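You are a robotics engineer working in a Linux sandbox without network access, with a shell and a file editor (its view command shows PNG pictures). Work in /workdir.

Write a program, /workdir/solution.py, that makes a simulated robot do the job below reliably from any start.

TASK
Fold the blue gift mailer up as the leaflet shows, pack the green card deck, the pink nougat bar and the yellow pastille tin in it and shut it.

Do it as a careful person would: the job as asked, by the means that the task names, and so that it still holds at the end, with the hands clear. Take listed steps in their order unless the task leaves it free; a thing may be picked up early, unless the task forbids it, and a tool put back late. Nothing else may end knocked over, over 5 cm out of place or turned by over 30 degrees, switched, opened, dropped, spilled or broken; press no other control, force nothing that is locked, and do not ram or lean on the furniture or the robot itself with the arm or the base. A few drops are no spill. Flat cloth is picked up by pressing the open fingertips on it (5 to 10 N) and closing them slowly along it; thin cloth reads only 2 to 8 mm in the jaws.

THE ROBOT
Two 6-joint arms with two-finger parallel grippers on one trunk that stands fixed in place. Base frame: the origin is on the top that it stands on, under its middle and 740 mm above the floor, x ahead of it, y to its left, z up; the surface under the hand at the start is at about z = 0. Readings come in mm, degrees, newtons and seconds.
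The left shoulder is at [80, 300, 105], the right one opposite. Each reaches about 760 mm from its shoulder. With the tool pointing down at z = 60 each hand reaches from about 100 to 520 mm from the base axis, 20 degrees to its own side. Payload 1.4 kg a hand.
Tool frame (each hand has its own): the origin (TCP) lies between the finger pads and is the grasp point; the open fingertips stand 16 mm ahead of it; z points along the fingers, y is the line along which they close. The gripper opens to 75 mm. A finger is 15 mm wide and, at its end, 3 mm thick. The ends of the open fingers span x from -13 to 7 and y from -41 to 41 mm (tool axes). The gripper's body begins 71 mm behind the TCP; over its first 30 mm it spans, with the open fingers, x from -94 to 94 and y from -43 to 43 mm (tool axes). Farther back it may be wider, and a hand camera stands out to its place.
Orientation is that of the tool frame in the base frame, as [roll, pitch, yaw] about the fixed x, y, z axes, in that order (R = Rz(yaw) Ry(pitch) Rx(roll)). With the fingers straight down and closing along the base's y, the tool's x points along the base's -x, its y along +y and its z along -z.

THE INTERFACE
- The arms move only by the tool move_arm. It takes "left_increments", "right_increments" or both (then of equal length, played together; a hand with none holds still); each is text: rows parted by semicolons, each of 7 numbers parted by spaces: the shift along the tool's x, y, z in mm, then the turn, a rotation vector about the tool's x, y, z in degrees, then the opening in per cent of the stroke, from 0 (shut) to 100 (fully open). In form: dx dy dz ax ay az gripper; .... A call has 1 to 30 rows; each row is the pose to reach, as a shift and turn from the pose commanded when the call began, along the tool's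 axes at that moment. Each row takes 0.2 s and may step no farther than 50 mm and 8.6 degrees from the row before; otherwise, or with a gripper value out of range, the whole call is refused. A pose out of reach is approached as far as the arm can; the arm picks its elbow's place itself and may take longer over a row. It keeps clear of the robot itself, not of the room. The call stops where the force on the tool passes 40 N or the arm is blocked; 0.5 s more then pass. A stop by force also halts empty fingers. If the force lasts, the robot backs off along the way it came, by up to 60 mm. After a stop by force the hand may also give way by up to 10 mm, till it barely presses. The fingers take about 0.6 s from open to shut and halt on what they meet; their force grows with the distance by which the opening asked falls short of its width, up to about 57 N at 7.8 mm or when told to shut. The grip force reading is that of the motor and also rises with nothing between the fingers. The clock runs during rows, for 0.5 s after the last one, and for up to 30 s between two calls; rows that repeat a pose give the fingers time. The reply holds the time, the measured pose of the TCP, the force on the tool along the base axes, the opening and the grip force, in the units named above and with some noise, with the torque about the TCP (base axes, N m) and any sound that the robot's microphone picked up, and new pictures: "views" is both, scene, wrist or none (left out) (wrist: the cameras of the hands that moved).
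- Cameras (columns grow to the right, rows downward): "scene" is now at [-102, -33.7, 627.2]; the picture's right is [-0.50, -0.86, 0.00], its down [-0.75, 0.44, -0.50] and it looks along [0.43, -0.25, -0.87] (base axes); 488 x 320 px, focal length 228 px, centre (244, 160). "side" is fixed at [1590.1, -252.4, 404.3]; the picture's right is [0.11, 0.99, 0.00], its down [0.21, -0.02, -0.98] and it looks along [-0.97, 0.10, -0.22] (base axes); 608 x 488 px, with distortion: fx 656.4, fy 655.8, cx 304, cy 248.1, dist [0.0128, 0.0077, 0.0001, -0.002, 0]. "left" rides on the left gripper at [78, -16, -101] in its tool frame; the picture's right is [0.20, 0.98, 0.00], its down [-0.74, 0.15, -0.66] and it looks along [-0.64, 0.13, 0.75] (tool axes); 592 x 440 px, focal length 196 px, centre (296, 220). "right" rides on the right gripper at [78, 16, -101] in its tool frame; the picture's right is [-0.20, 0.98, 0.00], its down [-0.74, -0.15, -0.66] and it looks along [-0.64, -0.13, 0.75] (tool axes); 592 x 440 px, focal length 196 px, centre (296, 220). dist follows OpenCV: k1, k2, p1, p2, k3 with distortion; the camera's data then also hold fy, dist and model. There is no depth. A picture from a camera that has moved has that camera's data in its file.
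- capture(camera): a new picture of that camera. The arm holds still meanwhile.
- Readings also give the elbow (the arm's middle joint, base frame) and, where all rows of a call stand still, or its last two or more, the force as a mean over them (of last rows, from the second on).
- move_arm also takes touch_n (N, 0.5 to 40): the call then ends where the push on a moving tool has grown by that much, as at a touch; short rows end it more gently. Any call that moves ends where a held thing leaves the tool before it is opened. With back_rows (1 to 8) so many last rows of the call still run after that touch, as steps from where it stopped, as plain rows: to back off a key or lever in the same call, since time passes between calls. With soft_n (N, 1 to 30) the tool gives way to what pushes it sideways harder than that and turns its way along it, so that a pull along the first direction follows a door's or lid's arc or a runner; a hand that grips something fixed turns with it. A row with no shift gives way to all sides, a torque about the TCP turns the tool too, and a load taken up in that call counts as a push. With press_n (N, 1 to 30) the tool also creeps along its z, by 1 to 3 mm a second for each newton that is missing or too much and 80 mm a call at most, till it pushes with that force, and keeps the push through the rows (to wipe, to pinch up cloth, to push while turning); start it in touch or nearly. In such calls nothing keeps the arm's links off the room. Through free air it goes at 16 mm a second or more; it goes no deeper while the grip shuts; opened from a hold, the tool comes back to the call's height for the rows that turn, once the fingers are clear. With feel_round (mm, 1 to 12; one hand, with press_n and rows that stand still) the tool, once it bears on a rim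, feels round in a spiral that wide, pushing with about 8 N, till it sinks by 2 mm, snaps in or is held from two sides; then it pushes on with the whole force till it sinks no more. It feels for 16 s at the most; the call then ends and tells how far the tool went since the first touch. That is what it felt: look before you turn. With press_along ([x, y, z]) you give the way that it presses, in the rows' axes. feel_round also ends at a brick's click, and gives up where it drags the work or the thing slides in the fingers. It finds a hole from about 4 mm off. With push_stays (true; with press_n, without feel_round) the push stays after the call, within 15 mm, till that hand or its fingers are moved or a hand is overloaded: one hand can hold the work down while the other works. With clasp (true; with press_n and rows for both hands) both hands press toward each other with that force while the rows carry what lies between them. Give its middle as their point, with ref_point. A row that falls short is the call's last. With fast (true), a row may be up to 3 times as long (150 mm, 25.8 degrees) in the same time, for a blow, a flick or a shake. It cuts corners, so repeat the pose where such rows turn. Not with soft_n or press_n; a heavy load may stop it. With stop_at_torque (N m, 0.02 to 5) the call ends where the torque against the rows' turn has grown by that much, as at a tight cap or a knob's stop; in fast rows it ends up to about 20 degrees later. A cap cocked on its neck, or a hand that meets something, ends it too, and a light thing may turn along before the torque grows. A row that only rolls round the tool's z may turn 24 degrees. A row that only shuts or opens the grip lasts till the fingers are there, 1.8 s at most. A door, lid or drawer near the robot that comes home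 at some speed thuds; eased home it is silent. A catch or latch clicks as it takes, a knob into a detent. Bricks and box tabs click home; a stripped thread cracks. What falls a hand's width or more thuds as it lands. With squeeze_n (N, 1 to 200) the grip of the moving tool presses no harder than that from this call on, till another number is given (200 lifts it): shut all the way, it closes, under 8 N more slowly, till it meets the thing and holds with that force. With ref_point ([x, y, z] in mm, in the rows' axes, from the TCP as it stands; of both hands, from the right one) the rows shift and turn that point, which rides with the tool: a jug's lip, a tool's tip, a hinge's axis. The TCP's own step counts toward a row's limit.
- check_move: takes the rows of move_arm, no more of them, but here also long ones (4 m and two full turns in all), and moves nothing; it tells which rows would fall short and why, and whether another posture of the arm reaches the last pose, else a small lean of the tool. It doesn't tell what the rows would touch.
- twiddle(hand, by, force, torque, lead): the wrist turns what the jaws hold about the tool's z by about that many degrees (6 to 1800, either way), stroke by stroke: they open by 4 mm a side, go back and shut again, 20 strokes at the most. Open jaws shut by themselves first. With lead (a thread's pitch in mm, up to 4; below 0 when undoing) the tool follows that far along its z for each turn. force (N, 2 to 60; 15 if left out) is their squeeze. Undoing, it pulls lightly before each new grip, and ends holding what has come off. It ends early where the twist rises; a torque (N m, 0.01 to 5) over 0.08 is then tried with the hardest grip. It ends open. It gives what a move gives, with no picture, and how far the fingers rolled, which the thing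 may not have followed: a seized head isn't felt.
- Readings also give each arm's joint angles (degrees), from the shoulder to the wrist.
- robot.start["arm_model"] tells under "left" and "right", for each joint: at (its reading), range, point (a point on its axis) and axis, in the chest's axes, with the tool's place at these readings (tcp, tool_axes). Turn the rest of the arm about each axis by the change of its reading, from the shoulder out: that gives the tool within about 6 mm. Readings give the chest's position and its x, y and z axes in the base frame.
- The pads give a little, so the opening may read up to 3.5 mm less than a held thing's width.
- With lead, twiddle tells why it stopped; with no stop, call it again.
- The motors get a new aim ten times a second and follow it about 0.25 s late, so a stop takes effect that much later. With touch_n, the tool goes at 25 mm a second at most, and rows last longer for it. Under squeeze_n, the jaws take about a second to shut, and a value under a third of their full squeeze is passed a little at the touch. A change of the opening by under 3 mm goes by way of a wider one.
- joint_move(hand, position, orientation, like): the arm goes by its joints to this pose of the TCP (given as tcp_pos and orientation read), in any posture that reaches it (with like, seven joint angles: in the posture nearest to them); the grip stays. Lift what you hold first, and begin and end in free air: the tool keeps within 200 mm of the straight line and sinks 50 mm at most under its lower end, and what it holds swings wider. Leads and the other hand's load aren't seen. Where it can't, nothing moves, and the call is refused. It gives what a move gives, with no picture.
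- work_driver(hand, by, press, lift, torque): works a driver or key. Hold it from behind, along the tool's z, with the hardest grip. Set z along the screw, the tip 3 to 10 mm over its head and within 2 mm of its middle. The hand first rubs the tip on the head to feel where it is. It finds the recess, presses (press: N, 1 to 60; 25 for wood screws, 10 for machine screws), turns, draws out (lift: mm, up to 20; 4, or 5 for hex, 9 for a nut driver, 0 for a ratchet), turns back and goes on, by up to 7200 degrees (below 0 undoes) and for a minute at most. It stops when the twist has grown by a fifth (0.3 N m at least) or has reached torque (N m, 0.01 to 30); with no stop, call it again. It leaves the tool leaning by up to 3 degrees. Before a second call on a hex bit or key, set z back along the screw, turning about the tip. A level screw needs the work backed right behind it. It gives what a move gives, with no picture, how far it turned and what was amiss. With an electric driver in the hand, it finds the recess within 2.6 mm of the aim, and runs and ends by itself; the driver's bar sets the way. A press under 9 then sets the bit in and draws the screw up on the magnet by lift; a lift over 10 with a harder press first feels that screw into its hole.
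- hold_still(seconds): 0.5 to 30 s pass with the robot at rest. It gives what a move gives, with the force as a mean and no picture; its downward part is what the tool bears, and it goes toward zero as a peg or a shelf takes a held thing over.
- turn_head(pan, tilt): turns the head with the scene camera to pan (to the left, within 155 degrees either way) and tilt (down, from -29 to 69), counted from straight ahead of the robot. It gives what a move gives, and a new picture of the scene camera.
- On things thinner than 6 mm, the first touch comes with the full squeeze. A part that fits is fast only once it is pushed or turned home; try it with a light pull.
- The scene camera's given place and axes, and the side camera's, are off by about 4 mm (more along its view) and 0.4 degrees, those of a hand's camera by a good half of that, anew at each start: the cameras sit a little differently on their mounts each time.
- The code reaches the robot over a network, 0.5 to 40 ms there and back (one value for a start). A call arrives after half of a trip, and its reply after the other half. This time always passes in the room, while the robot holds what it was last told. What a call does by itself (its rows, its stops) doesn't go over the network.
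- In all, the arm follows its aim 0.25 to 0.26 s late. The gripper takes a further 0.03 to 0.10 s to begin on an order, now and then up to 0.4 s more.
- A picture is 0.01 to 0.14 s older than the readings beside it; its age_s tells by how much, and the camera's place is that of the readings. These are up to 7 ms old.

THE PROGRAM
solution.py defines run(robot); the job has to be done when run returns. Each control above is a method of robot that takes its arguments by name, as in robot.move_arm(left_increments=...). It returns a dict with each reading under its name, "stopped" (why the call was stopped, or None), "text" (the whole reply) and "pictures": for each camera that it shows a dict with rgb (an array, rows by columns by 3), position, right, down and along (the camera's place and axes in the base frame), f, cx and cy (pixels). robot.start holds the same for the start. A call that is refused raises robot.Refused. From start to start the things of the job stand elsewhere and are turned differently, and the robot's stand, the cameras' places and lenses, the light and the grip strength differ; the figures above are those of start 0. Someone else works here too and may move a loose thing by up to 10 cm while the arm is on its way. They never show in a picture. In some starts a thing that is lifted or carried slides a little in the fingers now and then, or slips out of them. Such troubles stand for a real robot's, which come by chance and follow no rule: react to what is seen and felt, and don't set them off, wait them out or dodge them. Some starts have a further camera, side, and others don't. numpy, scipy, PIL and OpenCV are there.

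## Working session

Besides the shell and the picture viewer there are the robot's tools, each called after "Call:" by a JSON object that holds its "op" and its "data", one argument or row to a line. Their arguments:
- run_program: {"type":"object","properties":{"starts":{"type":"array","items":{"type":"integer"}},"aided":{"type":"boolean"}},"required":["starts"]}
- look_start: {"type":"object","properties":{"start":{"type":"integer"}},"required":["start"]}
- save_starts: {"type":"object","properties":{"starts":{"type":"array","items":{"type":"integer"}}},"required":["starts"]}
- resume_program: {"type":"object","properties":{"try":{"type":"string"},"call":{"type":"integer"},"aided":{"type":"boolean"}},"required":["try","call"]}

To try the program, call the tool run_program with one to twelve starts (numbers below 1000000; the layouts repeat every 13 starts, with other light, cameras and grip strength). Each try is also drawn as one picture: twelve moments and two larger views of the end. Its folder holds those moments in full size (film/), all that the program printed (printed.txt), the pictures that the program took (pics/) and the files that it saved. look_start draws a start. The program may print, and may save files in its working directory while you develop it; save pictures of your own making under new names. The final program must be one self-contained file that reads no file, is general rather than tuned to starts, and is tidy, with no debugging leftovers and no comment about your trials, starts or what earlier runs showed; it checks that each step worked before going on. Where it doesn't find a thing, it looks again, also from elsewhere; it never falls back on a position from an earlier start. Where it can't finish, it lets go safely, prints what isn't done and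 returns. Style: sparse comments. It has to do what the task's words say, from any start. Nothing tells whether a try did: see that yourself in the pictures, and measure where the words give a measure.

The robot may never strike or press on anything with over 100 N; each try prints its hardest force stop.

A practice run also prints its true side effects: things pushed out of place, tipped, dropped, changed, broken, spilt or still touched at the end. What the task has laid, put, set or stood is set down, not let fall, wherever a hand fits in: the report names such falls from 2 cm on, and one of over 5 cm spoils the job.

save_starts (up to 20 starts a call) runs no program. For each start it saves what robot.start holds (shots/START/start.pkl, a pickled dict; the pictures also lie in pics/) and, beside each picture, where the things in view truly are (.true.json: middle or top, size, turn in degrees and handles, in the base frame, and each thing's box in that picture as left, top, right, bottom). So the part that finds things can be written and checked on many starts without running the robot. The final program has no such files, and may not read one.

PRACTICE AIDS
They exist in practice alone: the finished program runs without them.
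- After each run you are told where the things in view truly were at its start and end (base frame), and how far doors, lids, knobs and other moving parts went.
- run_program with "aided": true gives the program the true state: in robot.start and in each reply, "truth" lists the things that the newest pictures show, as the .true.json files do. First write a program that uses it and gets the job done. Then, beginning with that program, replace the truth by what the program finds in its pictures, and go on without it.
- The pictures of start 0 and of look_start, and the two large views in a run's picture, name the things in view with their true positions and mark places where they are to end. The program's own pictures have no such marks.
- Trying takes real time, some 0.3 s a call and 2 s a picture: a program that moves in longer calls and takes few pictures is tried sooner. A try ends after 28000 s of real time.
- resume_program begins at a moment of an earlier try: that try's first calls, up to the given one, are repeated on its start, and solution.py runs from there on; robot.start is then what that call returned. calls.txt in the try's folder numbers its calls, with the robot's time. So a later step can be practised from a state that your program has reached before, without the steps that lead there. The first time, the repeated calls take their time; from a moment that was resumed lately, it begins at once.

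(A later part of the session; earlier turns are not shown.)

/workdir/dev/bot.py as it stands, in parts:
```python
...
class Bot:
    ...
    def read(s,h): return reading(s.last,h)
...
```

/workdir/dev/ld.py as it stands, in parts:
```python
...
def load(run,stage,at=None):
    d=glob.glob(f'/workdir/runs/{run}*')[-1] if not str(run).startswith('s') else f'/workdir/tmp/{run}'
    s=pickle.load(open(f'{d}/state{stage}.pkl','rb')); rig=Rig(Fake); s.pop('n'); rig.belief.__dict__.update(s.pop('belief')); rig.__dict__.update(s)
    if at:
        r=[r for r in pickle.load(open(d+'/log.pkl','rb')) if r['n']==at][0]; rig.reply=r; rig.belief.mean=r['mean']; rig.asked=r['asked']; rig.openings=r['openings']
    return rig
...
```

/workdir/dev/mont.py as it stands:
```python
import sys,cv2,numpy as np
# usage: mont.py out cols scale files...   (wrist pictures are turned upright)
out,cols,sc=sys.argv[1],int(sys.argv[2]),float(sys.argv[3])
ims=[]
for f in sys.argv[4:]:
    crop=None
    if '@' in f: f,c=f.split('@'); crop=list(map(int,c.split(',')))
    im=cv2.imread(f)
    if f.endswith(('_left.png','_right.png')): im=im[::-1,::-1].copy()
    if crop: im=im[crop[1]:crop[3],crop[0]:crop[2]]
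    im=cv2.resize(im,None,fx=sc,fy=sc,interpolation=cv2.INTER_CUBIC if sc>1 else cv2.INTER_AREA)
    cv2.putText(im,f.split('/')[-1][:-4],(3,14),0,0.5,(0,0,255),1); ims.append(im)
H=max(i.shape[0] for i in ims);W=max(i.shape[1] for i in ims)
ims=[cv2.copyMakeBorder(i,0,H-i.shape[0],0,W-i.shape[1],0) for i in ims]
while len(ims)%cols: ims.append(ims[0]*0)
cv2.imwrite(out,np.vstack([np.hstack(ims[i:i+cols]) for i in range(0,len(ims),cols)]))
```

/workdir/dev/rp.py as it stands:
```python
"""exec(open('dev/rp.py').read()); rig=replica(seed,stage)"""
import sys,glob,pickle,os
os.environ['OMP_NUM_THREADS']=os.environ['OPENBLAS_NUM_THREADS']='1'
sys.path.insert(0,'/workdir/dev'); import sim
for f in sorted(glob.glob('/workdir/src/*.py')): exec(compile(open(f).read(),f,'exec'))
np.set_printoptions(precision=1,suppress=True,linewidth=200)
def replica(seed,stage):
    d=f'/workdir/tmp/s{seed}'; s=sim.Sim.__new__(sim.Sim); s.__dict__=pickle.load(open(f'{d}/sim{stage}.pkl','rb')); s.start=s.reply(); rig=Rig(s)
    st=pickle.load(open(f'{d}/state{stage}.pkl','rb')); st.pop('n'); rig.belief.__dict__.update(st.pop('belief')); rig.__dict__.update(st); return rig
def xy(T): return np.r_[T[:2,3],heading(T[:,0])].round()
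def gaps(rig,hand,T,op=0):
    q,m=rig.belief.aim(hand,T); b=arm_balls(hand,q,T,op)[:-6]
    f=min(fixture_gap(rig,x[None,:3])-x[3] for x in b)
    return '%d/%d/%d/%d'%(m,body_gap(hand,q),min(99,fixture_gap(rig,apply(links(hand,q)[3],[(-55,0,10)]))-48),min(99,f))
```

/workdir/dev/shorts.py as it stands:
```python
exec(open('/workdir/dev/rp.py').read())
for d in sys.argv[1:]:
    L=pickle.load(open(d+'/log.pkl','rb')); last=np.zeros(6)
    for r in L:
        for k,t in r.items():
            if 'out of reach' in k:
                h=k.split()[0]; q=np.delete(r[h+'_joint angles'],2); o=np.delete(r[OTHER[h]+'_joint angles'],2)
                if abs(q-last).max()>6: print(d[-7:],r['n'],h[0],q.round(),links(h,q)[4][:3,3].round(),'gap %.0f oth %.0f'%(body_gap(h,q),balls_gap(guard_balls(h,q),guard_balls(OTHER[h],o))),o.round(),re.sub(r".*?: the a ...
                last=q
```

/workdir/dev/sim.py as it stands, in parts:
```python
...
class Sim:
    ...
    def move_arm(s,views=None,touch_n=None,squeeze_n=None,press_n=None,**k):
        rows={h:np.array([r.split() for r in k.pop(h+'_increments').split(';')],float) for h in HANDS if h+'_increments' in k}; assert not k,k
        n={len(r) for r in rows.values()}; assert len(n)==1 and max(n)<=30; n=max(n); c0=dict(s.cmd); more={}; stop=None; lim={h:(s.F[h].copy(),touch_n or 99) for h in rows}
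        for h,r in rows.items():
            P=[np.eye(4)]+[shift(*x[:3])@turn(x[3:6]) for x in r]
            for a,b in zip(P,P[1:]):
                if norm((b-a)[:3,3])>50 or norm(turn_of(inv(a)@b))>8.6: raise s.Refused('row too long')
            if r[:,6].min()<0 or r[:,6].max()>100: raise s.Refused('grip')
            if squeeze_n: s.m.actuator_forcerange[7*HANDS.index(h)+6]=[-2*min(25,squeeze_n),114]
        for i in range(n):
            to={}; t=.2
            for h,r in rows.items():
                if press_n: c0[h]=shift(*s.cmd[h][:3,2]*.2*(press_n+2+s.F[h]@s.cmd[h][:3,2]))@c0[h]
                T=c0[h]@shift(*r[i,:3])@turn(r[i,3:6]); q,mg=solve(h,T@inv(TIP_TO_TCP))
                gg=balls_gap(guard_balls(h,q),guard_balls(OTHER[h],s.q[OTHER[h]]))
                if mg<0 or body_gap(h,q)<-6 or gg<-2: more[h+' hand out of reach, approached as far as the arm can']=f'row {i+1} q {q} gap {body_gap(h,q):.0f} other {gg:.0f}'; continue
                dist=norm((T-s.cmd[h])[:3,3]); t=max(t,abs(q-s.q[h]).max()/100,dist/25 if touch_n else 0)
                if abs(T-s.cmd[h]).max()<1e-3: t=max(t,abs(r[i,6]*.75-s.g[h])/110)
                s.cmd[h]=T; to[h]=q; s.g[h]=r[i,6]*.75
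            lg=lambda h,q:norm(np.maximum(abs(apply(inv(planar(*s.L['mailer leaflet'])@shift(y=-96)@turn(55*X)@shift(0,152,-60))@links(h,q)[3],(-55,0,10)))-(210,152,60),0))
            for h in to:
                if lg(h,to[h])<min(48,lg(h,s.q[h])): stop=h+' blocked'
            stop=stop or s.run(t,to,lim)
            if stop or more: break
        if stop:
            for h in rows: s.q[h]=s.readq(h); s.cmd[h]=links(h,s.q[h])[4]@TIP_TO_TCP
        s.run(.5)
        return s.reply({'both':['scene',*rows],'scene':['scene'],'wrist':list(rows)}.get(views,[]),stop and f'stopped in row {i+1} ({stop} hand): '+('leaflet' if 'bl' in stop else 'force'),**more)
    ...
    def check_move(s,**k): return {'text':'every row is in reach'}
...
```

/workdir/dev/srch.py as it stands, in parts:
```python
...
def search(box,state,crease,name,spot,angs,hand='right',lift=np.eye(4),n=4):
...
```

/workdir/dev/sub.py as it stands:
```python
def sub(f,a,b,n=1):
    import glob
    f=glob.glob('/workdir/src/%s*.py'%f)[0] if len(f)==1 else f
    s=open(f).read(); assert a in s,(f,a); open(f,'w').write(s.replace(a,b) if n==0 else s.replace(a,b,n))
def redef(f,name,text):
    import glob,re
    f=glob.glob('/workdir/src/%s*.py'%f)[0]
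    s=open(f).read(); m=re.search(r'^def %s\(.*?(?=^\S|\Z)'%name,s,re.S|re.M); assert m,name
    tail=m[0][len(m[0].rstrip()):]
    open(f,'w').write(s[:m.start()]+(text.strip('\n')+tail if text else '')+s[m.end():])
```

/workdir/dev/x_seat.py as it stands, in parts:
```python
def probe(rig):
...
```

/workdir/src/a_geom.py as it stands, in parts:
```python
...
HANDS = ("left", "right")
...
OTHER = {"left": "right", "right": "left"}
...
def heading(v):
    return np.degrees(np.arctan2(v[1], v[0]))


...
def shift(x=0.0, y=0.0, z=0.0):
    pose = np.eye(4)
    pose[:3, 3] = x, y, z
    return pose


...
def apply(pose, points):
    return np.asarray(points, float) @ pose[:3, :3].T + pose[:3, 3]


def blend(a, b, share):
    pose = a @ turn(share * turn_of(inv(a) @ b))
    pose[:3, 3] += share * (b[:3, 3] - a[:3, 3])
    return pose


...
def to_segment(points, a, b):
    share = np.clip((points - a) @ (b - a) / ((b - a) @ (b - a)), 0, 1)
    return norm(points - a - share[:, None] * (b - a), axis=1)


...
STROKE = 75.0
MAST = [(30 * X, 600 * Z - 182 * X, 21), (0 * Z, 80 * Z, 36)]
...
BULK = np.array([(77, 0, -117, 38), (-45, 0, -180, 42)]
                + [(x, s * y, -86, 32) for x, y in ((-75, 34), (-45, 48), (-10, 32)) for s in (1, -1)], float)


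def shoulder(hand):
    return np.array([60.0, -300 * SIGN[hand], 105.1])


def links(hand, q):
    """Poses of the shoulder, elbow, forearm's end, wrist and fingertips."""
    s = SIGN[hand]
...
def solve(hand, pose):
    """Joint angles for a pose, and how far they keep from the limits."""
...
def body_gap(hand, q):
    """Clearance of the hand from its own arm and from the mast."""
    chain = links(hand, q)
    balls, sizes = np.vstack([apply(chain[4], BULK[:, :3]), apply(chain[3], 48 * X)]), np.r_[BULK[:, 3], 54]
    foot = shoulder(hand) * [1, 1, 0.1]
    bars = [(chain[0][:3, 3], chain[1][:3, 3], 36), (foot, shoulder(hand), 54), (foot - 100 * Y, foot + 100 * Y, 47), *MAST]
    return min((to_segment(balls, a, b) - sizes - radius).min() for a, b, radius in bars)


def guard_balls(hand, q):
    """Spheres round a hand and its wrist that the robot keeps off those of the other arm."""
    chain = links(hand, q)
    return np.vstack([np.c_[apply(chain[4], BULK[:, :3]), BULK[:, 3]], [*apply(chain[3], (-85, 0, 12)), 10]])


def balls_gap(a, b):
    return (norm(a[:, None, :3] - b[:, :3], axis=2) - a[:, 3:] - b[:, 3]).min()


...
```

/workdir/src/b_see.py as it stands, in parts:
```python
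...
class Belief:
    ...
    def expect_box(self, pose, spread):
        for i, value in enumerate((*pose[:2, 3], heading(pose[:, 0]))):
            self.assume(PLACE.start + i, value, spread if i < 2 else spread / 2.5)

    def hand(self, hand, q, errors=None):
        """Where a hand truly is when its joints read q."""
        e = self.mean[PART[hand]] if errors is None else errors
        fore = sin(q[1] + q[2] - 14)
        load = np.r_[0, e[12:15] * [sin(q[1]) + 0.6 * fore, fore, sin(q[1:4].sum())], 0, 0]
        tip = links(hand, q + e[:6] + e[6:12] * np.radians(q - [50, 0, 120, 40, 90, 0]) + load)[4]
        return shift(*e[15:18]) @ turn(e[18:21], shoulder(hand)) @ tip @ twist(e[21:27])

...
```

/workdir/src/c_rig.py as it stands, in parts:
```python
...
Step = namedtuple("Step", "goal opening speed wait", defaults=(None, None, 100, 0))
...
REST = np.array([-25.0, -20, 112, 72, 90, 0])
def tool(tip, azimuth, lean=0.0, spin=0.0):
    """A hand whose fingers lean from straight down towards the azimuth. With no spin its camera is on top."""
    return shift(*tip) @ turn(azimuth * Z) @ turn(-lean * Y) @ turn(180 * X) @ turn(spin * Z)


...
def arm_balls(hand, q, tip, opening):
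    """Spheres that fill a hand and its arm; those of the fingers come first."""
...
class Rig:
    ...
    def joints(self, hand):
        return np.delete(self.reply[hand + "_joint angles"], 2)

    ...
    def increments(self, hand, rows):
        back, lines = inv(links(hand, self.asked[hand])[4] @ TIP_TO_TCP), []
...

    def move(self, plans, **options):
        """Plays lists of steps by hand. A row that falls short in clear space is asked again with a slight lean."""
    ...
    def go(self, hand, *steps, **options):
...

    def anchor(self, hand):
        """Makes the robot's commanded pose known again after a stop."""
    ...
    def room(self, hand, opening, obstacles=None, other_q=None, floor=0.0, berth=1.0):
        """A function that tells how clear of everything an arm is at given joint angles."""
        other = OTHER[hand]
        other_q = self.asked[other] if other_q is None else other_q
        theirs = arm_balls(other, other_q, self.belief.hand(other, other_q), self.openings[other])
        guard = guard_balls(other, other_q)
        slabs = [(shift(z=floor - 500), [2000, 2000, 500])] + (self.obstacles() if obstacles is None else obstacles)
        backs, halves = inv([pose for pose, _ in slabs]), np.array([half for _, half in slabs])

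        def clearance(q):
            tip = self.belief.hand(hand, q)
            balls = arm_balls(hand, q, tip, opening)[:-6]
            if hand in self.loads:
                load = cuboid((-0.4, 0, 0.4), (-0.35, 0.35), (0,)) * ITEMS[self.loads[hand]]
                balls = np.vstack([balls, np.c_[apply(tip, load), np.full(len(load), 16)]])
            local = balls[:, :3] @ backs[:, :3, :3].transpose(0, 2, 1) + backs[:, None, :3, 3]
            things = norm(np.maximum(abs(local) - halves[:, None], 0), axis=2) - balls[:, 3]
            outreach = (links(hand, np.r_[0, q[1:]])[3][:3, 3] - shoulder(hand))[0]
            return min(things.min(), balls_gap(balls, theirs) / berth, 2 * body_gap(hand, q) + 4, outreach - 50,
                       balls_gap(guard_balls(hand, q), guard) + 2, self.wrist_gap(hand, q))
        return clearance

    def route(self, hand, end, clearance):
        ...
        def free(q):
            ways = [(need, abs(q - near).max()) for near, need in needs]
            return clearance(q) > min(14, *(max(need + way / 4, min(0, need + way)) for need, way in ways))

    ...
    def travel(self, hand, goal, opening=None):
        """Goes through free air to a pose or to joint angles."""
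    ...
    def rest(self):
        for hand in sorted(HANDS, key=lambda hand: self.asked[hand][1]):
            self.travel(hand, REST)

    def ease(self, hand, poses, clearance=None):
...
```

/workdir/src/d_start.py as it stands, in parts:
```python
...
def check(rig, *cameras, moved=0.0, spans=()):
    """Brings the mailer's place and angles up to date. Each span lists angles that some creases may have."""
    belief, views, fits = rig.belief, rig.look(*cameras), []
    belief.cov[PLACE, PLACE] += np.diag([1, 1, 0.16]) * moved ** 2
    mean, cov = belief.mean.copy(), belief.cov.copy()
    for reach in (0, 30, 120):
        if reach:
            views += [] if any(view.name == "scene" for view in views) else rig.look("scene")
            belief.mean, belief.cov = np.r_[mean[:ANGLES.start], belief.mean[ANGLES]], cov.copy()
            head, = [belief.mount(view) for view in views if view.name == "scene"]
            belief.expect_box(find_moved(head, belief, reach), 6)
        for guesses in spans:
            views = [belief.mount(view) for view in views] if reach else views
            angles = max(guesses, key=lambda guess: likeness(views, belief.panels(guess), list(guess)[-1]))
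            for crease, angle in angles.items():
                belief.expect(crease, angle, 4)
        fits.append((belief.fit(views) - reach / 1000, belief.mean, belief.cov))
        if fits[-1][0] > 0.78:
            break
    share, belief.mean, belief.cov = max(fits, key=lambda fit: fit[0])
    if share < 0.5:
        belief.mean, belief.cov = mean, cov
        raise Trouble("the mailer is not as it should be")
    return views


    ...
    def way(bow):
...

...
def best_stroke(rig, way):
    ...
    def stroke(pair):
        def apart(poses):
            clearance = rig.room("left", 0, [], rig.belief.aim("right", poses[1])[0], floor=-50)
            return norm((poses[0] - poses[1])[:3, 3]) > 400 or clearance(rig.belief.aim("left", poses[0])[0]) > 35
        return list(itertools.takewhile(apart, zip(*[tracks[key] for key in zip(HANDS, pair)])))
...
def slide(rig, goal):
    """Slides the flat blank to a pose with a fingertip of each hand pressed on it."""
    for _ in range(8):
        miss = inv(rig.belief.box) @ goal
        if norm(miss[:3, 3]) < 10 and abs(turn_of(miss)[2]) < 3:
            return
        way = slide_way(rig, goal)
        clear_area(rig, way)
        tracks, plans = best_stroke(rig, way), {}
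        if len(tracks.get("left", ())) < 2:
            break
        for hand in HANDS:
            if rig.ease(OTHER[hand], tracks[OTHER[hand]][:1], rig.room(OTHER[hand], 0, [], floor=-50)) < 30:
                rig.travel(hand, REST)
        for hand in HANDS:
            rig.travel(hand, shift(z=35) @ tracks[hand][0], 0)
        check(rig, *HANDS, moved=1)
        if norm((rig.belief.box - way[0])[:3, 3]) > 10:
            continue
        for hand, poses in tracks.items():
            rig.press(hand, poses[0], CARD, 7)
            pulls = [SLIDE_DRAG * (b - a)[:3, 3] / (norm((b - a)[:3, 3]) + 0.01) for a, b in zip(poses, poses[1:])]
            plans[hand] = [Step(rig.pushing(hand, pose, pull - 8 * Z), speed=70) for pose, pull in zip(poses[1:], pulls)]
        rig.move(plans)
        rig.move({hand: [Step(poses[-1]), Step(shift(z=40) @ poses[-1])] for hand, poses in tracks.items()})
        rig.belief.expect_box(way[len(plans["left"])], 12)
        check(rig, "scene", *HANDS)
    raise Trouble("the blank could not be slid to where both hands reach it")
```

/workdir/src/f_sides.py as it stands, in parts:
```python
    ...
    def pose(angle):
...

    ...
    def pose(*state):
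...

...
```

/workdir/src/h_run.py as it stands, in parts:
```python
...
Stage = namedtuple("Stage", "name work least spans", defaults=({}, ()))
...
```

```bash
cd /workdir && cut -c1-260 dev/x_arms.py; grep -l "arms" -r runs/*/printed.txt | head; ls runs/*/*.pkl | grep -v "state\|log" | head
```

```text
def probe_arms(rig):
    import pickle
    rng, D = np.random.default_rng(1), []
    def bulk(h, q, o): 
        P = links(h, q)[4]; b = arm_balls(h, q, P, o)
        return np.vstack([np.c_[apply(P, BULK[:, :3]), BULK[:, 3]], b])
    def gap(ql, qr, ol, orr):
        a, b = bulk("left", ql, ol), bulk("right", qr, orr)
        return (norm(a[:, None, :3] - b[:, :3], axis=2) - a[:, 3:] - b[:, 3]).min()
    try:
        for pose, ol, orr in [(tool((260, 30, 130), -90, 10, 0), 0, 0), (tool((260, 30, 130), -90, 10, 180), 0, 0), (tool((280, 20, 130), -90, 30, 90), 0, 0), (tool((280, 0, 150), -90, 60, 90), 0, 0),
                              (tool((280, 0, 150), -70, 70, 170), 0, 0), (tool((280, 20, 130), -90, 30, 90), 75, 75), (tool((280, 0, 150), -90, 60, 120), 40, 0)]:
            ql, m = solve("left", pose)
            if m < 1:
                pose = pose @ turn(180 * Z); ql, m = solve("left", pose)
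            if m < 1: continue
            rig.travel("right", REST, orr); rig.travel("left", ql, ol); n = 0
            start = np.array([25., -15, 120, 55, 90, 0]); rig.travel("right", start)
            for _ in range(6000):
                P = tool(pose[:3, 3] + rng.uniform((-120, -330, -50), (120, -150, 120)), rng.normal(80, 50), rng.uniform(0, 70), rng.uniform(0, 360))
                q, m = solve("right", P)
                if m < 3 or body_gap("right", q) < 10 or min(gap(ql, solve("right", blend(links("right", start)[4], P, s))[0], ol, orr) for s in (.4, .6, .8, 1)) < 35: continue
                d = next((d for d in range(0, 250, 6) if gap(ql, solve("right", shift(y=d) @ P)[0], ol, orr) < 30), None)
                if d is None: continue
                sol = [solve("right", shift(y=d + 2 * i) @ P) for i in range(29)]
                if min(m for _, m in sol) < 2 or min(body_gap("right", q) for q, _ in sol) < 8: continue
                qs = [q] + [q for q, _ in sol]
                r = rig.robot.check_move(right_increments=rig.increments("right", [(q, orr) for q in qs]))
                D.append((rig.joints("left"), ql, ol, orr, qs, r["text"])); n += 1
                if n >= 60: break
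    finally:
        pickle.dump(D, open("probe.pkl", "wb"))
STAGES = [("probe", probe_arms)]
runs/012_start11/probe.pkl
runs/012_start12/probe.pkl
runs/012_start4/probe.pkl
runs/016_start3/probe2.pkl
runs/024_start3/probe.pkl
runs/037_start0/probe.pkl
runs/041_start3/probe.pkl
```

```bash
cd /workdir && cat > dev/x_arms2.py <<'E'


def probe_arms(rig):
    import pickle
    rng, D = np.random.default_rng(1), []
    def bulk(h, q):
        P = links(h, q)[4]
        return np.vstack([guard_balls(h, q), arm_balls(h, q, P, 0)[::1], [[*(shoulder(h) * [1, 1, 0] + p), 50] for p in ((0, -100, 10), (0, 0, 10), (0, 100, 10), (0, 0, 100))]])
    try:
        start = np.array([35., -5, 90, 85, 90, 0]); rig.go("right", Step(start, 0, 200)); rig.anchor("right")
        for ql in [REST, REST, [21, 22, 109, 55, 61, -5], [19, 36, 80, 46, 89, 1], [-10, 30, 90, 50, 90, 0], [30, -40, 160, 10, 60, -20], [45, 10, 120, 45, 90, 0], [-45, 10, 100, 60, 90, 0]]:
            ql = np.array(ql, float); rig.go("left", Step(REST, 0, 200), Step(ql - [0, 6, 4, 0, 0, 0], 0, 200)); ql = rig.asked["left"]; n = 0; B = bulk("left", ql)
            gap = lambda T: balls_gap(B, bulk("right", solve("right", T)[0]))
            for _ in range(9000):
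                target = B[rng.integers(-18, -1), :3]
                P = tool([*(target[:2] + rng.uniform((-40, -330), (220, -100))), rng.uniform(10, 160)], rng.normal(80, 50), rng.uniform(0, 45) ** 2 / 45, rng.uniform(0, 360))
                q, m = solve("right", P)
                if m < 3 or body_gap("right", q) < 10 or min(gap(blend(links("right", start)[4], P, s)) for s in (.5, .75, 1)) < 40: continue
                u = (target - P[:3, 3]) * [1, 1, 0]; u /= norm(u)
                d = next((d for d in range(0, 250, 8) if gap(shift(*d * u) @ P) < 45), None)
                if d is None: continue
                sol = [solve("right", shift(*(d + 3.5 * i) * u) @ P) for i in range(29)]
                if min(m for _, m in sol) < 2 or min(body_gap("right", q) for q, _ in sol) < 8: continue
                qs = [q] + [q for q, _ in sol]
                r = rig.robot.check_move(right_increments=rig.increments("right", [(q, 0) for q in qs]))
                D.append((rig.joints("left"), qs, r["text"])); n += 1
                if n >= 70: break
    finally:
        pickle.dump(D, open("probe.pkl", "wb"))
STAGES = [Stage("probe", probe_arms)]
E
./mk 0 0 x=dev/x_arms2.py tries=1
```

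```text
(no output)
```

Call:
{"op": "resume_program", "data": {
  "try": "079_start39",
  "call": 3
}}

```text
start 39: the program ran to its end; ended at 74 s after 570 calls; force stops 0; side effects: none; picture: runs/080_start39/film.png
truly, at the start (base frame, mm): blue gift mailer middle [360.0, -104.0, 2.0], turned 152.0 degrees; green card deck middle [375.0, -514.0, 8.0], turned 117.0 degrees; blue gift mailer inside top [358.0, -108.0, 3.0], turned 152.0 degrees; pink nougat bar middle [83.0, -114.0, 8.0], turned 102.0 degrees; yellow pastille tin middle [129.0, 108.0, 8.0], turned 101.0 degrees; blue gift mailer left lid wing middle [371.0, -314.0, 2.0], turned to 0.0 degrees (shut 90.0, open 0.0); blue gift mailer left back ear middle [418.0, -237.0, 2.0], turned to 0.0 degrees (shut 90.0, open 0.0); blue gift mailer lid middle [275.0, -262.0, 2.0], turned to -0.0 degrees (shut 90.0, open 0.0); blue gift mailer back wall middle [317.0, -184.0, 2.0], turned to -0.0 degrees (shut 90.0, open 0.0); blue gift mailer left outer wall middle [475.0, -166.0, 2.0], turned to -0.0 degrees (shut 90.0, open 0.0); blue gift mailer left wall top middle [510.0, -185.0, 2.0], turned to 0.0 degrees (shut 90.0, open 0.0); blue gift mailer tuck flap middle [235.0, -337.0, 2.0], turned to -0.0 degrees (shut 90.0, open 0.0); blue gift mailer left inner wall middle [544.0, -204.0, 2.0], turned to 0.0 degrees (shut 90.0, open 0.0); blue gift mailer right lid wing middle [179.0, -210.0, 2.0], turned to 0.0 degrees (shut 90.0, open 0.0); blue gift mailer left front ear middle [503.0, -80.0, 2.0], turned to -0.0 degrees (shut 90.0, open 0.0); blue gift mailer right back ear middle [218.0, -129.0, 2.0], turned to 0.0 degrees (shut 90.0, open 0.0)
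truly, at the end (base frame, mm): blue gift mailer middle [360.0, -104.0, 2.0], turned 152.0 degrees; green card deck middle [375.0, -514.0, 8.0], turned 117.0 degrees; blue gift mailer inside top [358.0, -108.0, 3.0], turned 152.0 degrees; pink nougat bar middle [83.0, -114.0, 8.0], turned 102.0 degrees; yellow pastille tin middle [129.0, 108.0, 8.0], turned 101.0 degrees; blue gift mailer right back ear middle [218.0, -129.0, 2.0], turned to 0.0 degrees (shut 90.0, open 0.0); blue gift mailer back wall middle [317.0, -184.0, 2.0], turned to -0.0 degrees (shut 90.0, open 0.0); blue gift mailer right lid wing middle [179.0, -210.0, 2.0], turned to 0.0 degrees (shut 90.0, open 0.0); blue gift mailer lid middle [275.0, -262.0, 2.0], turned to -0.0 degrees (shut 90.0, open 0.0); blue gift mailer right outer wall middle [246.0, -43.0, 2.0], turned to -0.0 degrees (shut 90.0, open 0.0); blue gift mailer right wall top middle [211.0, -24.0, 2.0], turned to 0.0 degrees (shut 90.0, open 0.0); blue gift mailer tuck flap middle [235.0, -337.0, 2.0], turned to -0.0 degrees (shut 90.0, open 0.0); blue gift mailer left back ear middle [418.0, -237.0, 2.0], turned to 0.0 degrees (shut 90.0, open 0.0); blue gift mailer left lid wing middle [371.0, -314.0, 2.0], turned to 0.0 degrees (shut 90.0, open 0.0); blue gift mailer right inner wall middle [176.0, -5.0, 2.0], turned to 0.0 degrees (shut 90.0, open 0.0); blue gift mailer right front ear middle [302.0, 28.0, 2.0], turned to -0.0 degrees (shut 90.0, open 0.0)
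truly, parts that move: blue gift mailer left lid wing turns from 90 (shut) to 0 (open) degrees: 0 at the start, 0 to 0 on the way, 0 at the end; blue gift mailer left back ear turns from 90 (shut) to 0 (open) degrees: 0 at the start, 0 to 0 on the way, 0 at the end; blue gift mailer lid turns from 90 (shut) to 0 (open) degrees: -0 at the start, -0 to -0 on the way, -0 at the end; blue gift mailer back wall turns from 90 (shut) to 0 (open) degrees: -0 at the start, -0 to -0 on the way, -0 at the end; blue gift mailer left outer wall turns from 90 (shut) to 0 (open) degrees: -0 at the start, -0 to -0 on the way, -0 at the end; blue gift mailer left wall top turns from 90 (shut) to 0 (open) degrees: 0 at the start, 0 to 0 on the way, 0 at the end; blue gift mailer tuck flap turns from 90 (shut) to 0 (open) degrees: -0 at the start, -0 to -0 on the way, -0 at the end; blue gift mailer left inner wall turns from 90 (shut) to 0 (open) degrees: 0 at the start, 0 to 0 on the way, 0 at the end
```

```bash
cd /workdir && cat > tmp/t.py <<'E'
exec(open('dev/rp.py').read())
D=pickle.load(open('runs/080_start39/probe.pkl','rb')); C=Counter(); E=[]
for ql,qs,t in D:
    m=re.search(r"row (\d+): the arm would ([^;]*)",t)
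    k=(int(m[1]),m[2]) if m else (99,'none'); C[k[1],min(k[0],3)]+=1
    if k[0]>2 and ('meet' in k[1] or not m): E.append((ql,qs,k[0]-1,k[1]))
print(C); pickle.dump(E,open('tmp/E.pkl','wb'))
def caps(h,q):
    c=links(h,q); f=shoulder(h)*[1,1,.1]
    return dict(foot=(f-100*Y,f+100*Y),col=(f,shoulder(h)),up=(c[0][:3,3],c[1][:3,3]),elb=apply(c[1],[(0,0,0),(-60,0,0)]),fore=apply(c[1],[(-60,0,0),(-60,0,245)]),wr=(c[2][:3,3],c[3][:3,3]))
def pts(h,q):
    c=links(h,q); return dict(zip(['cam','hous','a','b','c','d','e','f','mot','fend','wr','tip'],[*apply(c[4],BULK[:,:3]),apply(c[3],48*X),c[2][:3,3],c[3][:3,3],c[4][:3,3]]))
R={}
for ql,qs,i,why in E:
    if i>90: continue
    q=(qs[i]+qs[i-1])/2; P=pts('right',q); rad=np.r_[BULK[:,3],54,45,40,5]
    d={(a,b):v for a,s in caps('left',ql).items() for b,v in zip(P,to_segment(np.array(list(P.values())),*s)-rad)}
    k=min(d,key=d.get); R.setdefault((why[9:14],*k),[]).append(d[k])
for k,v in sorted(R.items()):
    if len(v)>2: print(k,len(v),np.percentile(v,[0,20,50,80,100]).round())
E
python tmp/t.py
```

```text
Counter({('meet the other arm', 3): 290, ('none', 3): 198, ("meet the robot's body", 3): 68, ("meet the robot's body", 2): 3, ('meet the other arm', 2): 1})
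('other', 'col', 'a') 10 [27. 32. 36. 54. 59.]
('other', 'col', 'b') 7 [10. 23. 50. 60. 65.]
('other', 'foot', 'b') 3 [39. 47. 59. 67. 73.]
('other', 'foot', 'tip') 7 [27. 28. 38. 49. 51.]
('other', 'fore', 'fend') 4 [58. 68. 75. 81. 88.]
('other', 'up', 'a') 23 [ 9. 17. 31. 64. 81.]
('other', 'up', 'b') 68 [ 7. 19. 30. 42. 82.]
('other', 'up', 'c') 23 [-2. 12. 36. 49. 85.]
('other', 'up', 'cam') 27 [ 7. 20. 25. 41. 59.]
('other', 'up', 'd') 21 [ 3. 18. 34. 47. 59.]
('other', 'up', 'e') 19 [17. 26. 34. 48. 74.]
('other', 'wr', 'a') 19 [ 11.  48.  75.  84. 151.]
('other', 'wr', 'b') 4 [48. 60. 70. 78. 87.]
('other', 'wr', 'c') 18 [ 23.  36. 101. 148. 167.]
('other', 'wr', 'cam') 5 [  5.  50.  73.  86. 125.]
('other', 'wr', 'd') 4 [ 25.  42.  90. 142. 165.]
('other', 'wr', 'fend') 5 [ 85.  94.  98. 112. 159.]
('other', 'wr', 'hous') 6 [ 87.  92.  95. 101. 134.]
('robot', 'col', 'b') 5 [34. 40. 45. 49. 51.]
('robot', 'foot', 'a') 3 [34. 39. 46. 52. 55.]
('robot', 'foot', 'tip') 45 [11. 24. 36. 45. 59.]
('robot', 'up', 'b') 3 [35. 35. 36. 41. 45.]
('robot', 'up', 'd') 4 [15. 24. 38. 48. 50.]
```

```bash
cd /workdir && cat > tmp/t.py <<'E'
exec(open('dev/rp.py').read())
from scipy.optimize import least_squares
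E=pickle.load(open('tmp/E.pkl','rb')); S=[]
for ql,qs,i,why in E: S.append((ql,qs[-1],0) if i>90 else (ql,(qs[i]+qs[i-1])/2,1))
n0=len(S)
for f in glob.glob('runs/0[34]*/probe.pkl'):
  D=pickle.load(open(f,'rb'))
  if len(D[0])==6:
    for ql,_,ol,orr,qs,t in D:
      m=re.search(r"row (\d+): the arm would meet the other",t)
      if m and int(m[1])>2 and not ol+orr: i=int(m[1])-1; S.append((ql,(qs[i]+qs[i-1])/2,1))
print(n0,len(S))
Fr=np.array([[[shift(*shoulder(h)*[1,1,0])]+links(h,q) for h,q in zip(HANDS,s)] for s in S]); ev=np.array([s[2] for s in S])>0
# frame, a, b, r, count
C=[(0,(0,-100,10),(0,100,10),47,5),(0,(0,0,50),(0,0,105),50,2),(1,(0,0,0),(0,0,264),36,7),(2,(-60,0,20),(-60,0,245),38,6),(4,(-40,0,10),(48,0,0),50,3),
   (5,(77,0,-117),None,38,1),(5,(-45,0,-180),None,42,1),(5,(-75,-34,-86),(-75,34,-86),32,2),(5,(-45,-48,-86),(-45,48,-86),32,2),(5,(-10,-32,-86),(-10,32,-86),32,2),(5,(-10,0,-15),None,12,1)]
p0=np.array([[*a,*(b or a),r] for _,a,b,r,_ in C],float)
def G(p):
    p=p.reshape(-1,7); B=[];r=[]
    for (f,*_,n),x in zip(C,p): B.append(np.einsum('shij,nj->shni',Fr[:,:,f,:3],np.c_[np.linspace(x[:3],x[3:6],n),np.ones(n)])); r+=[x[6]]*n
    B=np.concatenate(B,2); r=np.array(r)
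    return (norm(B[:,0,:,None]-B[:,1,None],axis=3)-r-r[:,None]).min((1,2))
def res(p):
    g=G(p); return np.r_[np.where(ev,g,np.minimum(g,0)),(p-p0.ravel())*.15]
p=least_squares(res,p0.ravel(),loss='soft_l1',f_scale=3,max_nfev=40,diff_step=None).x
for x in(p0,p): g=G(x); print(np.percentile(g[:n0][ev[:n0]],[0,5,50,95,99,100]),np.percentile(g[n0:],[0,5,50,95,100]),np.percentile(g[~ev],[0,5,20]))
print(p.reshape(-1,7).round())
E
python tmp/t.py
```

```text
556 592
[-53.1 -30.5  -8.1  15.9  31.5  42.5] [-31.7 -30.2 -14.1   0.1  10.8] [-57.  -46.  -34.7]
[-22.8  -6.6   0.1   7.3  12.6  19. ] [-9.3 -7.1  0.9  8.8 13.5] [-14.2  -2.9   0.9]
[[  16.  -79.   36.   -0.  100.   10.   31.]
 [  -5.  -15.   74.   17.   -1.   89.   47.]
 [  -2.    6.   -6.    6.   17.  261.   46.]
 [ -17.  -10.    3.  -98.    6.  212.   57.]
 [ -70.    0.    2.   28.    2.    7.   33.]
 [  76.   11. -127.   77.    0. -117.   23.]
 [ -92.   12. -120.  -45.    0. -180.    7.]
 [ -88.  -22.  -72.  -90.   18.  -72.    8.]
 [ -43.  -42. -101.  -80.   34.  -91.   11.]
 [ -12.  -34.  -92.    7.   38. -102.   12.]
 [  -6.   -0.  -10.  -10.    0.  -15.   10.]]
```

```bash
cd /workdir && python - <<'E'
s=open('tmp/t.py').read(); i=s.index('# frame')
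s=s[:i]+'''
def balls(p):
    return [(0,0,y*p[0],p[1],p[2]) for y in(-1,0,1)]+[(0,0,0,90,p[3])]+[(1,0,0,z,p[4]) for z in range(0,221,44)]+[(2,p[5],0,0,p[6])]+[(2,p[7],0,z,p[8]) for z in range(30,200,55)]+[(3,p[9],0,p[10],p[11]),(4,p[12],0,p[13],p[14]),(4,p[15],0,p[16],p[17]),(5,p[18],0,p[19],p[20]),(5,p[21],0,p[22],p[23])]+[(5,p[k],s*p[k+1],p[k+2],p[k+3]) for k in(24,28) for s in(1,-1)]+[(5,-8,0,-12,p[32])]
p0=np.array([90,20,33,47,46,0,50,-60,45,0,0,55,-70,2,33,28,7,33,77,-125,25,-45,-170,30,-80,28,-90,14,-10,32,-95,14,10.])
def G(p):
    b=np.array(balls(p)); B=np.einsum('shnij,nj->shni',Fr[:,:,b[:,0].astype(int),:3],np.c_[b[:,1:4],np.ones(len(b))]); r=b[:,4]
    return (norm(B[:,0,:,None]-B[:,1,None],axis=3)-r-r[:,None]).min((1,2))
def res(p):
    g=G(p); return np.r_[np.where(ev,g*(1+(g>0)),np.minimum(g,0)),(p-p0)*.2]
p=least_squares(res,p0,loss='soft_l1',f_scale=6,max_nfev=60).x.round()
g=G(p); print(np.percentile(g[:n0][ev[:n0]],[0,5,50,95,99,100]),np.percentile(g[n0:],[0,5,50,95,100]),np.percentile(g[~ev],[0,5,20]))
print([tuple(map(int,b)) for b in balls(p)])
g=np.array([balls_gap(guard_balls('left',a),guard_balls('right',b)) for a,b,_ in S[n0:]]); print('old',np.percentile(g,[0,5,50,95,100]))
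'''
open('tmp/t.py','w').write(s)
E
python tmp/t.py
```

```text
556 592
[-32.8 -11.6  -1.9   5.9   8.9  13.6] [-17.  -14.   -0.9   6.8  12.2] [-20.4 -10.2  -2.4]
[(0, 0, -67, 26, 49), (0, 0, 0, 26, 49), (0, 0, 67, 26, 49), (0, 0, 0, 90, 56), (1, 0, 0, 0, 37), (1, 0, 0, 44, 37), (1, 0, 0, 88, 37), (1, 0, 0, 132, 37), (1, 0, 0, 176, 37), (1, 0, 0, 220, 37), (2, -30, 0, 0, 78), (2, -42, 0, 30, 56), (2, -42, 0, 85, 56), (2, -42, 0, 140, 56), (2, -42, 0, 195, 56), (3, -1, 0, 8, 48), (4, -63, 0, 5, 39), (4, 28, 0, 7, 33), (5, 80, 0, -121, 24), (5, -47, 0, -162, 28), (5, -89, 24, -78, 12), (5, -89, -24, -78, 12), (5, -8, 37, -94, 16), (5, -8, -37, -94, 16), (5, -8, 0, -12, 14)]
old [-20.  -18.3  -2.6  13.4  16.9]
```

```bash
cd /workdir && cat > tmp/e.py <<'E'
exec(open('dev/sub.py').read())
redef('a','guard_balls','''
def guard_balls(hand, q):
    frames = np.array([shift(*shoulder(hand)[:2]), *links(hand, q)])[GUARD[:, 0]]
    return np.c_[np.einsum("nij,nj->ni", frames[:, :3, :3], GUARD[:, 1:4]) + frames[:, :3, 3], GUARD[:, 4]]
''')
sub('a','''for s in (1, -1)], float)
''','''for s in (1, -1)], float)
# Link, place and radius of the spheres that the robot keeps off those of the other arm.
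GUARD = np.array([*[(0, 0, y, 26, 49) for y in (-67, 0, 67)], (0, 0, 0, 90, 56),
                  *[(1, 0, 0, z, 37) for z in range(0, 221, 44)], (2, -30, 0, 0, 78),
                  *[(2, -42, 0, z, 56) for z in range(30, 200, 55)], (3, 0, 0, 8, 48),
                  (4, -63, 0, 5, 39), (4, 28, 0, 7, 33), (5, 80, 0, -121, 24), (5, -47, 0, -162, 28),
                  *[(5, -89, y, -78, 12) for y in (-24, 24)], *[(5, -8, y, -94, 16) for y in (-37, 37)],
                  (5, -8, 0, -12, 14)])
''')
sub('c','balls_gap(guard_balls(hand, q), guard) + 2','balls_gap(guard_balls(hand, q), guard)')
sub('dev/sim.py','gg<-2','gg<2')
E
python tmp/e.py; python dev/shorts.py runs/079*{39,41,49} | cut -c1-100; python - <<'E'
exec(open('/workdir/dev/rp.py').read())
E=pickle.load(open('tmp/E.pkl','rb'))
o=[]
for ql,qs,i,why in E:
    if 'body' in why:
        q=(qs[i]+qs[i-1])/2; T=links('right',q)[4]; o.append([*T[:3,3],heading(-T[:,0]),balls_gap(guard_balls('left',ql),guard_balls('right',q))])
print(np.array(sorted(o))[::3].round().astype(int).tolist())
E
grep -A3 "^63\|^64" runs/079_start41/calls.txt | cut -c1-250 | head -3;  ./so 079_start41 1 999 130 | grep -B3 -A3 '!! 63'
```

```text
start39 33 l [119. -12. 126.  65.  88. -53.] [ -5. 120.  61.] gap 15 oth 249 [-25. -20. 112.  72.  9
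start39 64 r [19. 36. 80. 46. 89.  1.] [ 492. -148.    9.] gap 174 oth 17 [72. 39. 73. 56. 91.  3.] 
start39 67 l [72. 39. 74. 56. 91.  3.] [ 195. -121.   13.] gap 91 oth 15 [19. 36. 80. 46. 89.  1.] m
start41 63 r [ 92.  45.  63.  72.  89. -59.] [ 78. 136.  17.] gap 51 oth 18 [ 21.  22. 109.  55.  61
start41 77 l [-23. -18. 111.  72.  89.  -0.] [255. 378. 142.] gap 47 oth -3 [ 92.  45.  54.  82.  90
start49 88 r [ 93.  49.  53.  81.  91. -76.] [ 82. 149.  32.] gap 56 oth 22 [ -1.  11. 129.  48.  52
start49 97 l [-21. -14. 114.  70.  82.  -5.] [262. 355. 117.] gap 43 oth 3 [ 93.  49.  54.  83.  91.
[[58, 184, 39, -14, -6], [65, 183, 43, -12, -2], [68, 177, 18, -5, -4], [69, 185, 33, 22, -9], [72, 192, 59, -2, 4], [76, 160, 19, 91, 2], [79, 185, 31, -32, -1], [82, 189, 39, -21, 0], [84, 191, 43, -32, 2], [88, 193, 39, -27, 2], [92, 195, 37, -14, 1], [95, 190, 11, 6, -2], [97, 212, 59, -24, 4], [99, 202, 22, -177, -11], [100, 239, 60, -26, 1], [106, 203, 41, 125, -4], [109, 231, 39, 14, -1], [113, 199, 19, 99, -2], [116, 237, 32, -20, 1], [119, 220, 17, 119, -4], [120, 213, 20, 120, -3], [128, 207, 26, 162, 4], [179, 164, 12, 134, 3]]
63 143.5 s move_arm
64 144.2 s move_arm
65 145.2 s move_arm
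 m 60 t136 l d[-27 -15 21] F[-1 3 23] o0.0 | 236 119 2 -115 0
 m 61 t142 r d[3 2 -2] F[0 4 1] o44.0 | 236 119 2 -115 0
 fit 62 r 0.94 box [240.1 119.4 -115.2] err [4.1 0.4 -0.2] z2 t0
 !! 63 right row 2 (row 2: meet the robot's body; short by 3.0 mm and 0.0 degrees)
 m 63 t144 r d[1 1 1] F[0 2 0] o44.0 | 236 119 2 -115 0
 !! 64 right row 1 (row 1: meet the robot's body; short by 4.0 mm and 1.0 degrees)
 m 64 t144 r d[1 1 1] F[-1 2 0] o44.0 | 236 119 2 -115 0
```

```bash
cd /workdir && cat > tmp/e.py <<'E'
exec(open('dev/sub.py').read())
redef('a','guard_balls','''
def guard_balls(hand, q, opening):
    frames = np.array([shift(*shoulder(hand)[:2]), *links(hand, q)])[GUARD[:, 0]]
    places = GUARD[:, 1:4].astype(float)
    places[-4:, 1] += np.sign(places[-4:, 1]) * opening / 2
    return np.c_[np.einsum("nij,nj->ni", frames[:, :3, :3], places) + frames[:, :3, 3], GUARD[:, 4]]
''')
sub('a','''*[(5, -89, y, -78, 12) for y in (-24, 24)], *[(5, -8, y, -94, 16) for y in (-37, 37)],
                  (5, -8, 0, -12, 14)])''','''*[(5, x, s * y, z, radius) for x, y, z, radius in ((-8, 37, -94, 16), (-89, 24, -78, 12), (-8, 1, -12, 14))
                    for s in (1, -1)]])''')
sub('a','keeps off those of the other arm.\nGUARD','keeps off the other arm\'s; the last four are on the fingers.\nGUARD')
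sub('c','guard_balls(other, other_q)','guard_balls(other, other_q, their_opening)')
sub('c','self.belief.hand(other, other_q), self.openings[other])','self.belief.hand(other, other_q), their_opening)')
sub('c','other_q = self.asked[other] if other_q is None else other_q','other_q, their_opening = (self.asked[other], self.openings[other]) if other_q is None else (other_q, 0)')
sub('c','guard_balls(hand, q), guard)','guard_balls(hand, q, opening), guard)')
sub('dev/sim.py','guard_balls(h,q),guard_balls(OTHER[h],s.q[OTHER[h]])','guard_balls(h,q,s.g[h]),guard_balls(OTHER[h],s.q[OTHER[h]],s.g[OTHER[h]])')
sub('dev/shorts.py','guard_balls(h,q),guard_balls(OTHER[h],o)',"guard_balls(h,q,r[h+'_opening']),guard_balls(OTHER[h],o,r[OTHER[h]+'_opening'])")
E
python tmp/e.py; python dev/shorts.py runs/079*{41,49} | cut -c1-80; rm -f tmp/a.png; ls runs/079_start41/film | head -20 | tr '\n' ' '; python dev/mont.py tmp/a.png 2 1 runs/079_start41/ov_062_r.jpg $(ls runs/079_start41/film/* | sed -n 11p)
```

```text
start41 63 r [ 92.  45.  63.  72.  89. -59.] [ 78. 136.  17.] gap 51 oth 14 [ 21
start41 77 l [-23. -18. 111.  72.  89.  -0.] [255. 378. 142.] gap 47 oth -3 [ 92
start49 88 r [ 93.  49.  53.  81.  91. -76.] [ 82. 149.  32.] gap 56 oth 1 [ -1.
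start49 97 l [-21. -14. 114.  70.  82.  -5.] [262. 355. 117.] gap 43 oth 3 [ 93.
00_0s.png 01_8s.png 02_21s.png 03_36s.png 04_48s.png 05_77s.png 06_92s.png 07_112s.png 08_123s.png 09_142s.png 10_160s.png 11_181s.png 
```

View /workdir/tmp/a.png

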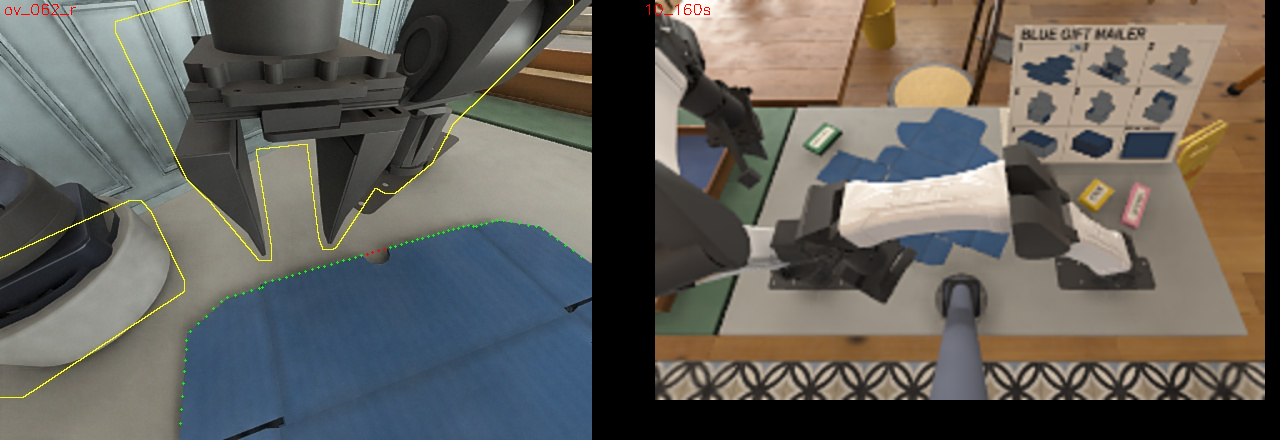

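```bash
cd /workdir && cat > tmp/e.py <<'E'
exec(open('dev/sub.py').read())
sub('a','(0, 0, y, 26, 49)','(0, 0, y, 26, 57)')
sub('a','''    return min((to_segment(balls, a, b) - sizes - radius).min() for a, b, radius in bars)
''','''    wrist = np.array([chain[2][:3, 3], apply(chain[3], -63 * X)])
    return min(to_segment(wrist, *MAST[0][:2]).min() - 75,
               *[(to_segment(balls, a, b) - sizes - radius).min() for a, b, radius in bars])
''')
sub('c','''        for hand in sorted(HANDS, key=lambda hand: self.asked[hand][1]):
            self.travel(hand, REST)
''','''        first, second = sorted(HANDS, key=lambda hand: (self.room(hand, STROKE, [])(REST) < 10, self.asked[hand][1]))
        with contextlib.suppress(Trouble):
            self.travel(first, REST)
        self.travel(second, REST)
        self.travel(first, REST)
''')
sub('d','return norm((poses[0] - poses[1])[:3, 3]) > 400 or clearance(','return clearance(')
E
python tmp/e.py; python dev/shorts.py runs/079*39 | cut -c1-80; ./so 079_start39 0 999 150 | grep -v '^ *m ' | awk '/recover/{n++} n<3' | grep -v "pick\|set_down" | sed 's/(row .*short by//' | cut -c1-110 | tail -32;  python - <<'E'
import pickle,numpy as np
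s=pickle.load(open('/workdir/runs/079_start39/state1.pkl','rb')); print([f[0][:3,3].round() for f in s['fixtures'][4:]])
E
```

```text
start39 33 l [119. -12. 126.  65.  88. -53.] [ -5. 120.  61.] gap -15 oth 249 [-
start39 64 r [19. 36. 80. 46. 89.  1.] [ 492. -148.    9.] gap 174 oth 17 [72. 3
start39 67 l [72. 39. 74. 56. 91.  3.] [ 195. -121.   13.] gap 91 oth 15 [19. 36
> lid_place call 26 t58
< lid_place [221. 9. 0. -90.]
> front_place [221. 9. 0. -90.] call 26 t58
< front_place [310. -61. 0. -112.]
 !! 33 left row 3  8.0 mm and 5.0 degrees)
 !! 34 left row 1  4.0 mm and 3.0 degrees)
 !! 35 left row 2  5.0 mm and 2.0 degrees)
 !! 36 left row 2  2.0 mm and 3.0 degrees)
 !! 37 left row 2  3.0 mm and 2.0 degrees)
 !! 38 left row 2  3.0 mm and 2.0 degrees)
> recover call 38 t94
 fit 47 slr 0.99 box [363. -105.2 151.7] err [3. -1.2 -0.3] z2 t0
> lid_place call 47 t106
< lid_place [221. 13. 0. -89.]
> front_place [221. 13. 0. -89.] call 47 t106
< front_place [333. -72. 0. -115.]
> slide [333. -72. 0. -115.] call 53 t128
 fit 57 lr 0.97 box [363. -104.5 151.6] err [3. -0.5 -0.4] z2 t0
 !! 64 right row 2  4.0 mm and 0.0 degrees)
 !! 65 right row 1  5.0 mm and 1.0 degrees)
 !! 66 stopp stopped in row 4 (left hand): the arm was blocked (hand on something outside); the commanded pose
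RETRY ['raise_front:1433', 'slide:1313'] a move ended early: stopped in row 4 (left hand): the arm was blocked
> recover call 66 t155
 !! 67 left row 4  10.0 mm and 0.0 degrees)
 !! 68 left row 1  4.0 mm and 0.0 degrees)
 !! 69 left row 2  5.0 mm and 1.0 degrees)
 !! 70 left row 2  6.0 mm and 1.0 degrees)
 !! 71 left row 2  5.0 mm and 1.0 degrees)
 !! 72 left row 1  3.0 mm and 1.0 degrees)
 fit 80 slr 0.14 box [367.5 -100.1 150.8] err [25.5 -33.1 -73.2] z2 t0 F 8/-0
 fit 80 slr 0.15 box [396.2 -90.1 142. ] err [54.2 -23.1 -82. ] z2 t0
 fit 80 slr 0.28 box [423. -75.4 120.6] err [81. -8.4 -103.4] z2 t0 F -3/-0
[array([-197., -125.,   90.])]
```

```bash
cd /workdir && cat > tmp/e.py <<'E'
exec(open('dev/sub.py').read())
sub('a','.min() - 75,','.min() - 66,')
sub('d','for reach in (0, 30, 120):','for reach in (0, 30, 120, 280):')
sub('d','- reach / 1000,','- min(reach, 120) / 1000,')
sub('d','''        rig.move(plans)
        rig.move({hand: [Step(poses[-1]), Step(shift(z=40) @ poses[-1])] for hand, poses in tracks.items()})
        rig.belief.expect_box(way[len(plans["left"])], 12)
''','''        with contextlib.suppress(Trouble):
            rig.move(plans)
        last = sum(norm(poses - rig.pose(hand), axis=(1, 2)) for hand, poses in tracks.items()).argmin()
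        rig.belief.expect_box(way[last], 12)
        rig.move({hand: [Step(poses[last]), Step(shift(z=40) @ poses[last])] for hand, poses in tracks.items()})
''')
E
python tmp/e.py; time ./batch "0 3 tries=2" 2 10 0 4 11 1 9 6;  N=2 ./sum 2 10 0 4 11 1 9 6; grep -h "< front_place" tmp/s{2,10,0,4,11,1,9,6}/out.txt | tr -s ' ' | tr '\n' ' '; ./br 2 10 0 4 11 1 9 6
```

```text
2: 3 call 127 t219 cpu5 ALL DONE
10: 3 call 126 t213 cpu8 ALL DONE
0: 3 call 147 t248 cpu4 ALL DONE
4: 0 call 26 t52 cpu17 FAILED Trouble('the front wall is out of reach')
   RETRY [raise_front:117, fold_front:80] the front wall is out of reach
   RETRY [raise_front:117, fold_front:80] the front wall is out of reach
11: 0 call 27 t52 cpu17 FAILED Trouble('a move ended early: out of reach')
   RETRY [raise_front:117, fold_front:98] out of reach
   RETRY [raise_front:117, fold_front:98] out of reach
1: 3 call 146 t247 cpu7 ALL DONE
9: 3 call 118 t207 cpu4 ALL DONE
6: 3 call 121 t215 cpu4 ALL DONE
< front_place [ 308. 119. 0. -101.] < front_place [282. 153. 0. -94.] < front_place [ 305. -81. 0. -116.] < front_place [289. 271. 0. -53.] < front_place [287. 272. 0. -52.] < front_place [249. 187. 0. -87.] < front_place [246. 197. 0. -87.] < front_place [248. 178. 0. -90.] < front_place [293. 119. 0. -94.] < front_place [ 313. 67. 0. -103.] 2:|2 r(204,20,-72) |3 r(204,14,-80) 
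10:|2 r(206,99,-79) |3 r(192,24,-78) 
0:|2 r(217,8,-89) |3 
4:|1 
11:|1 !r[ 89 43 73 66 91 -91] 43 other 2 !r[ 88 42 74 65 92 -91] 43 other -0 
1:|2 r(235,91,-80) |3 r(236,44,-91) 
9:|2 r(227,23,-82) |3 
6:|2 r(220,19,-85) |3 
real	4m8.512s
user	7m53.607s
sys	0m0.773s
```

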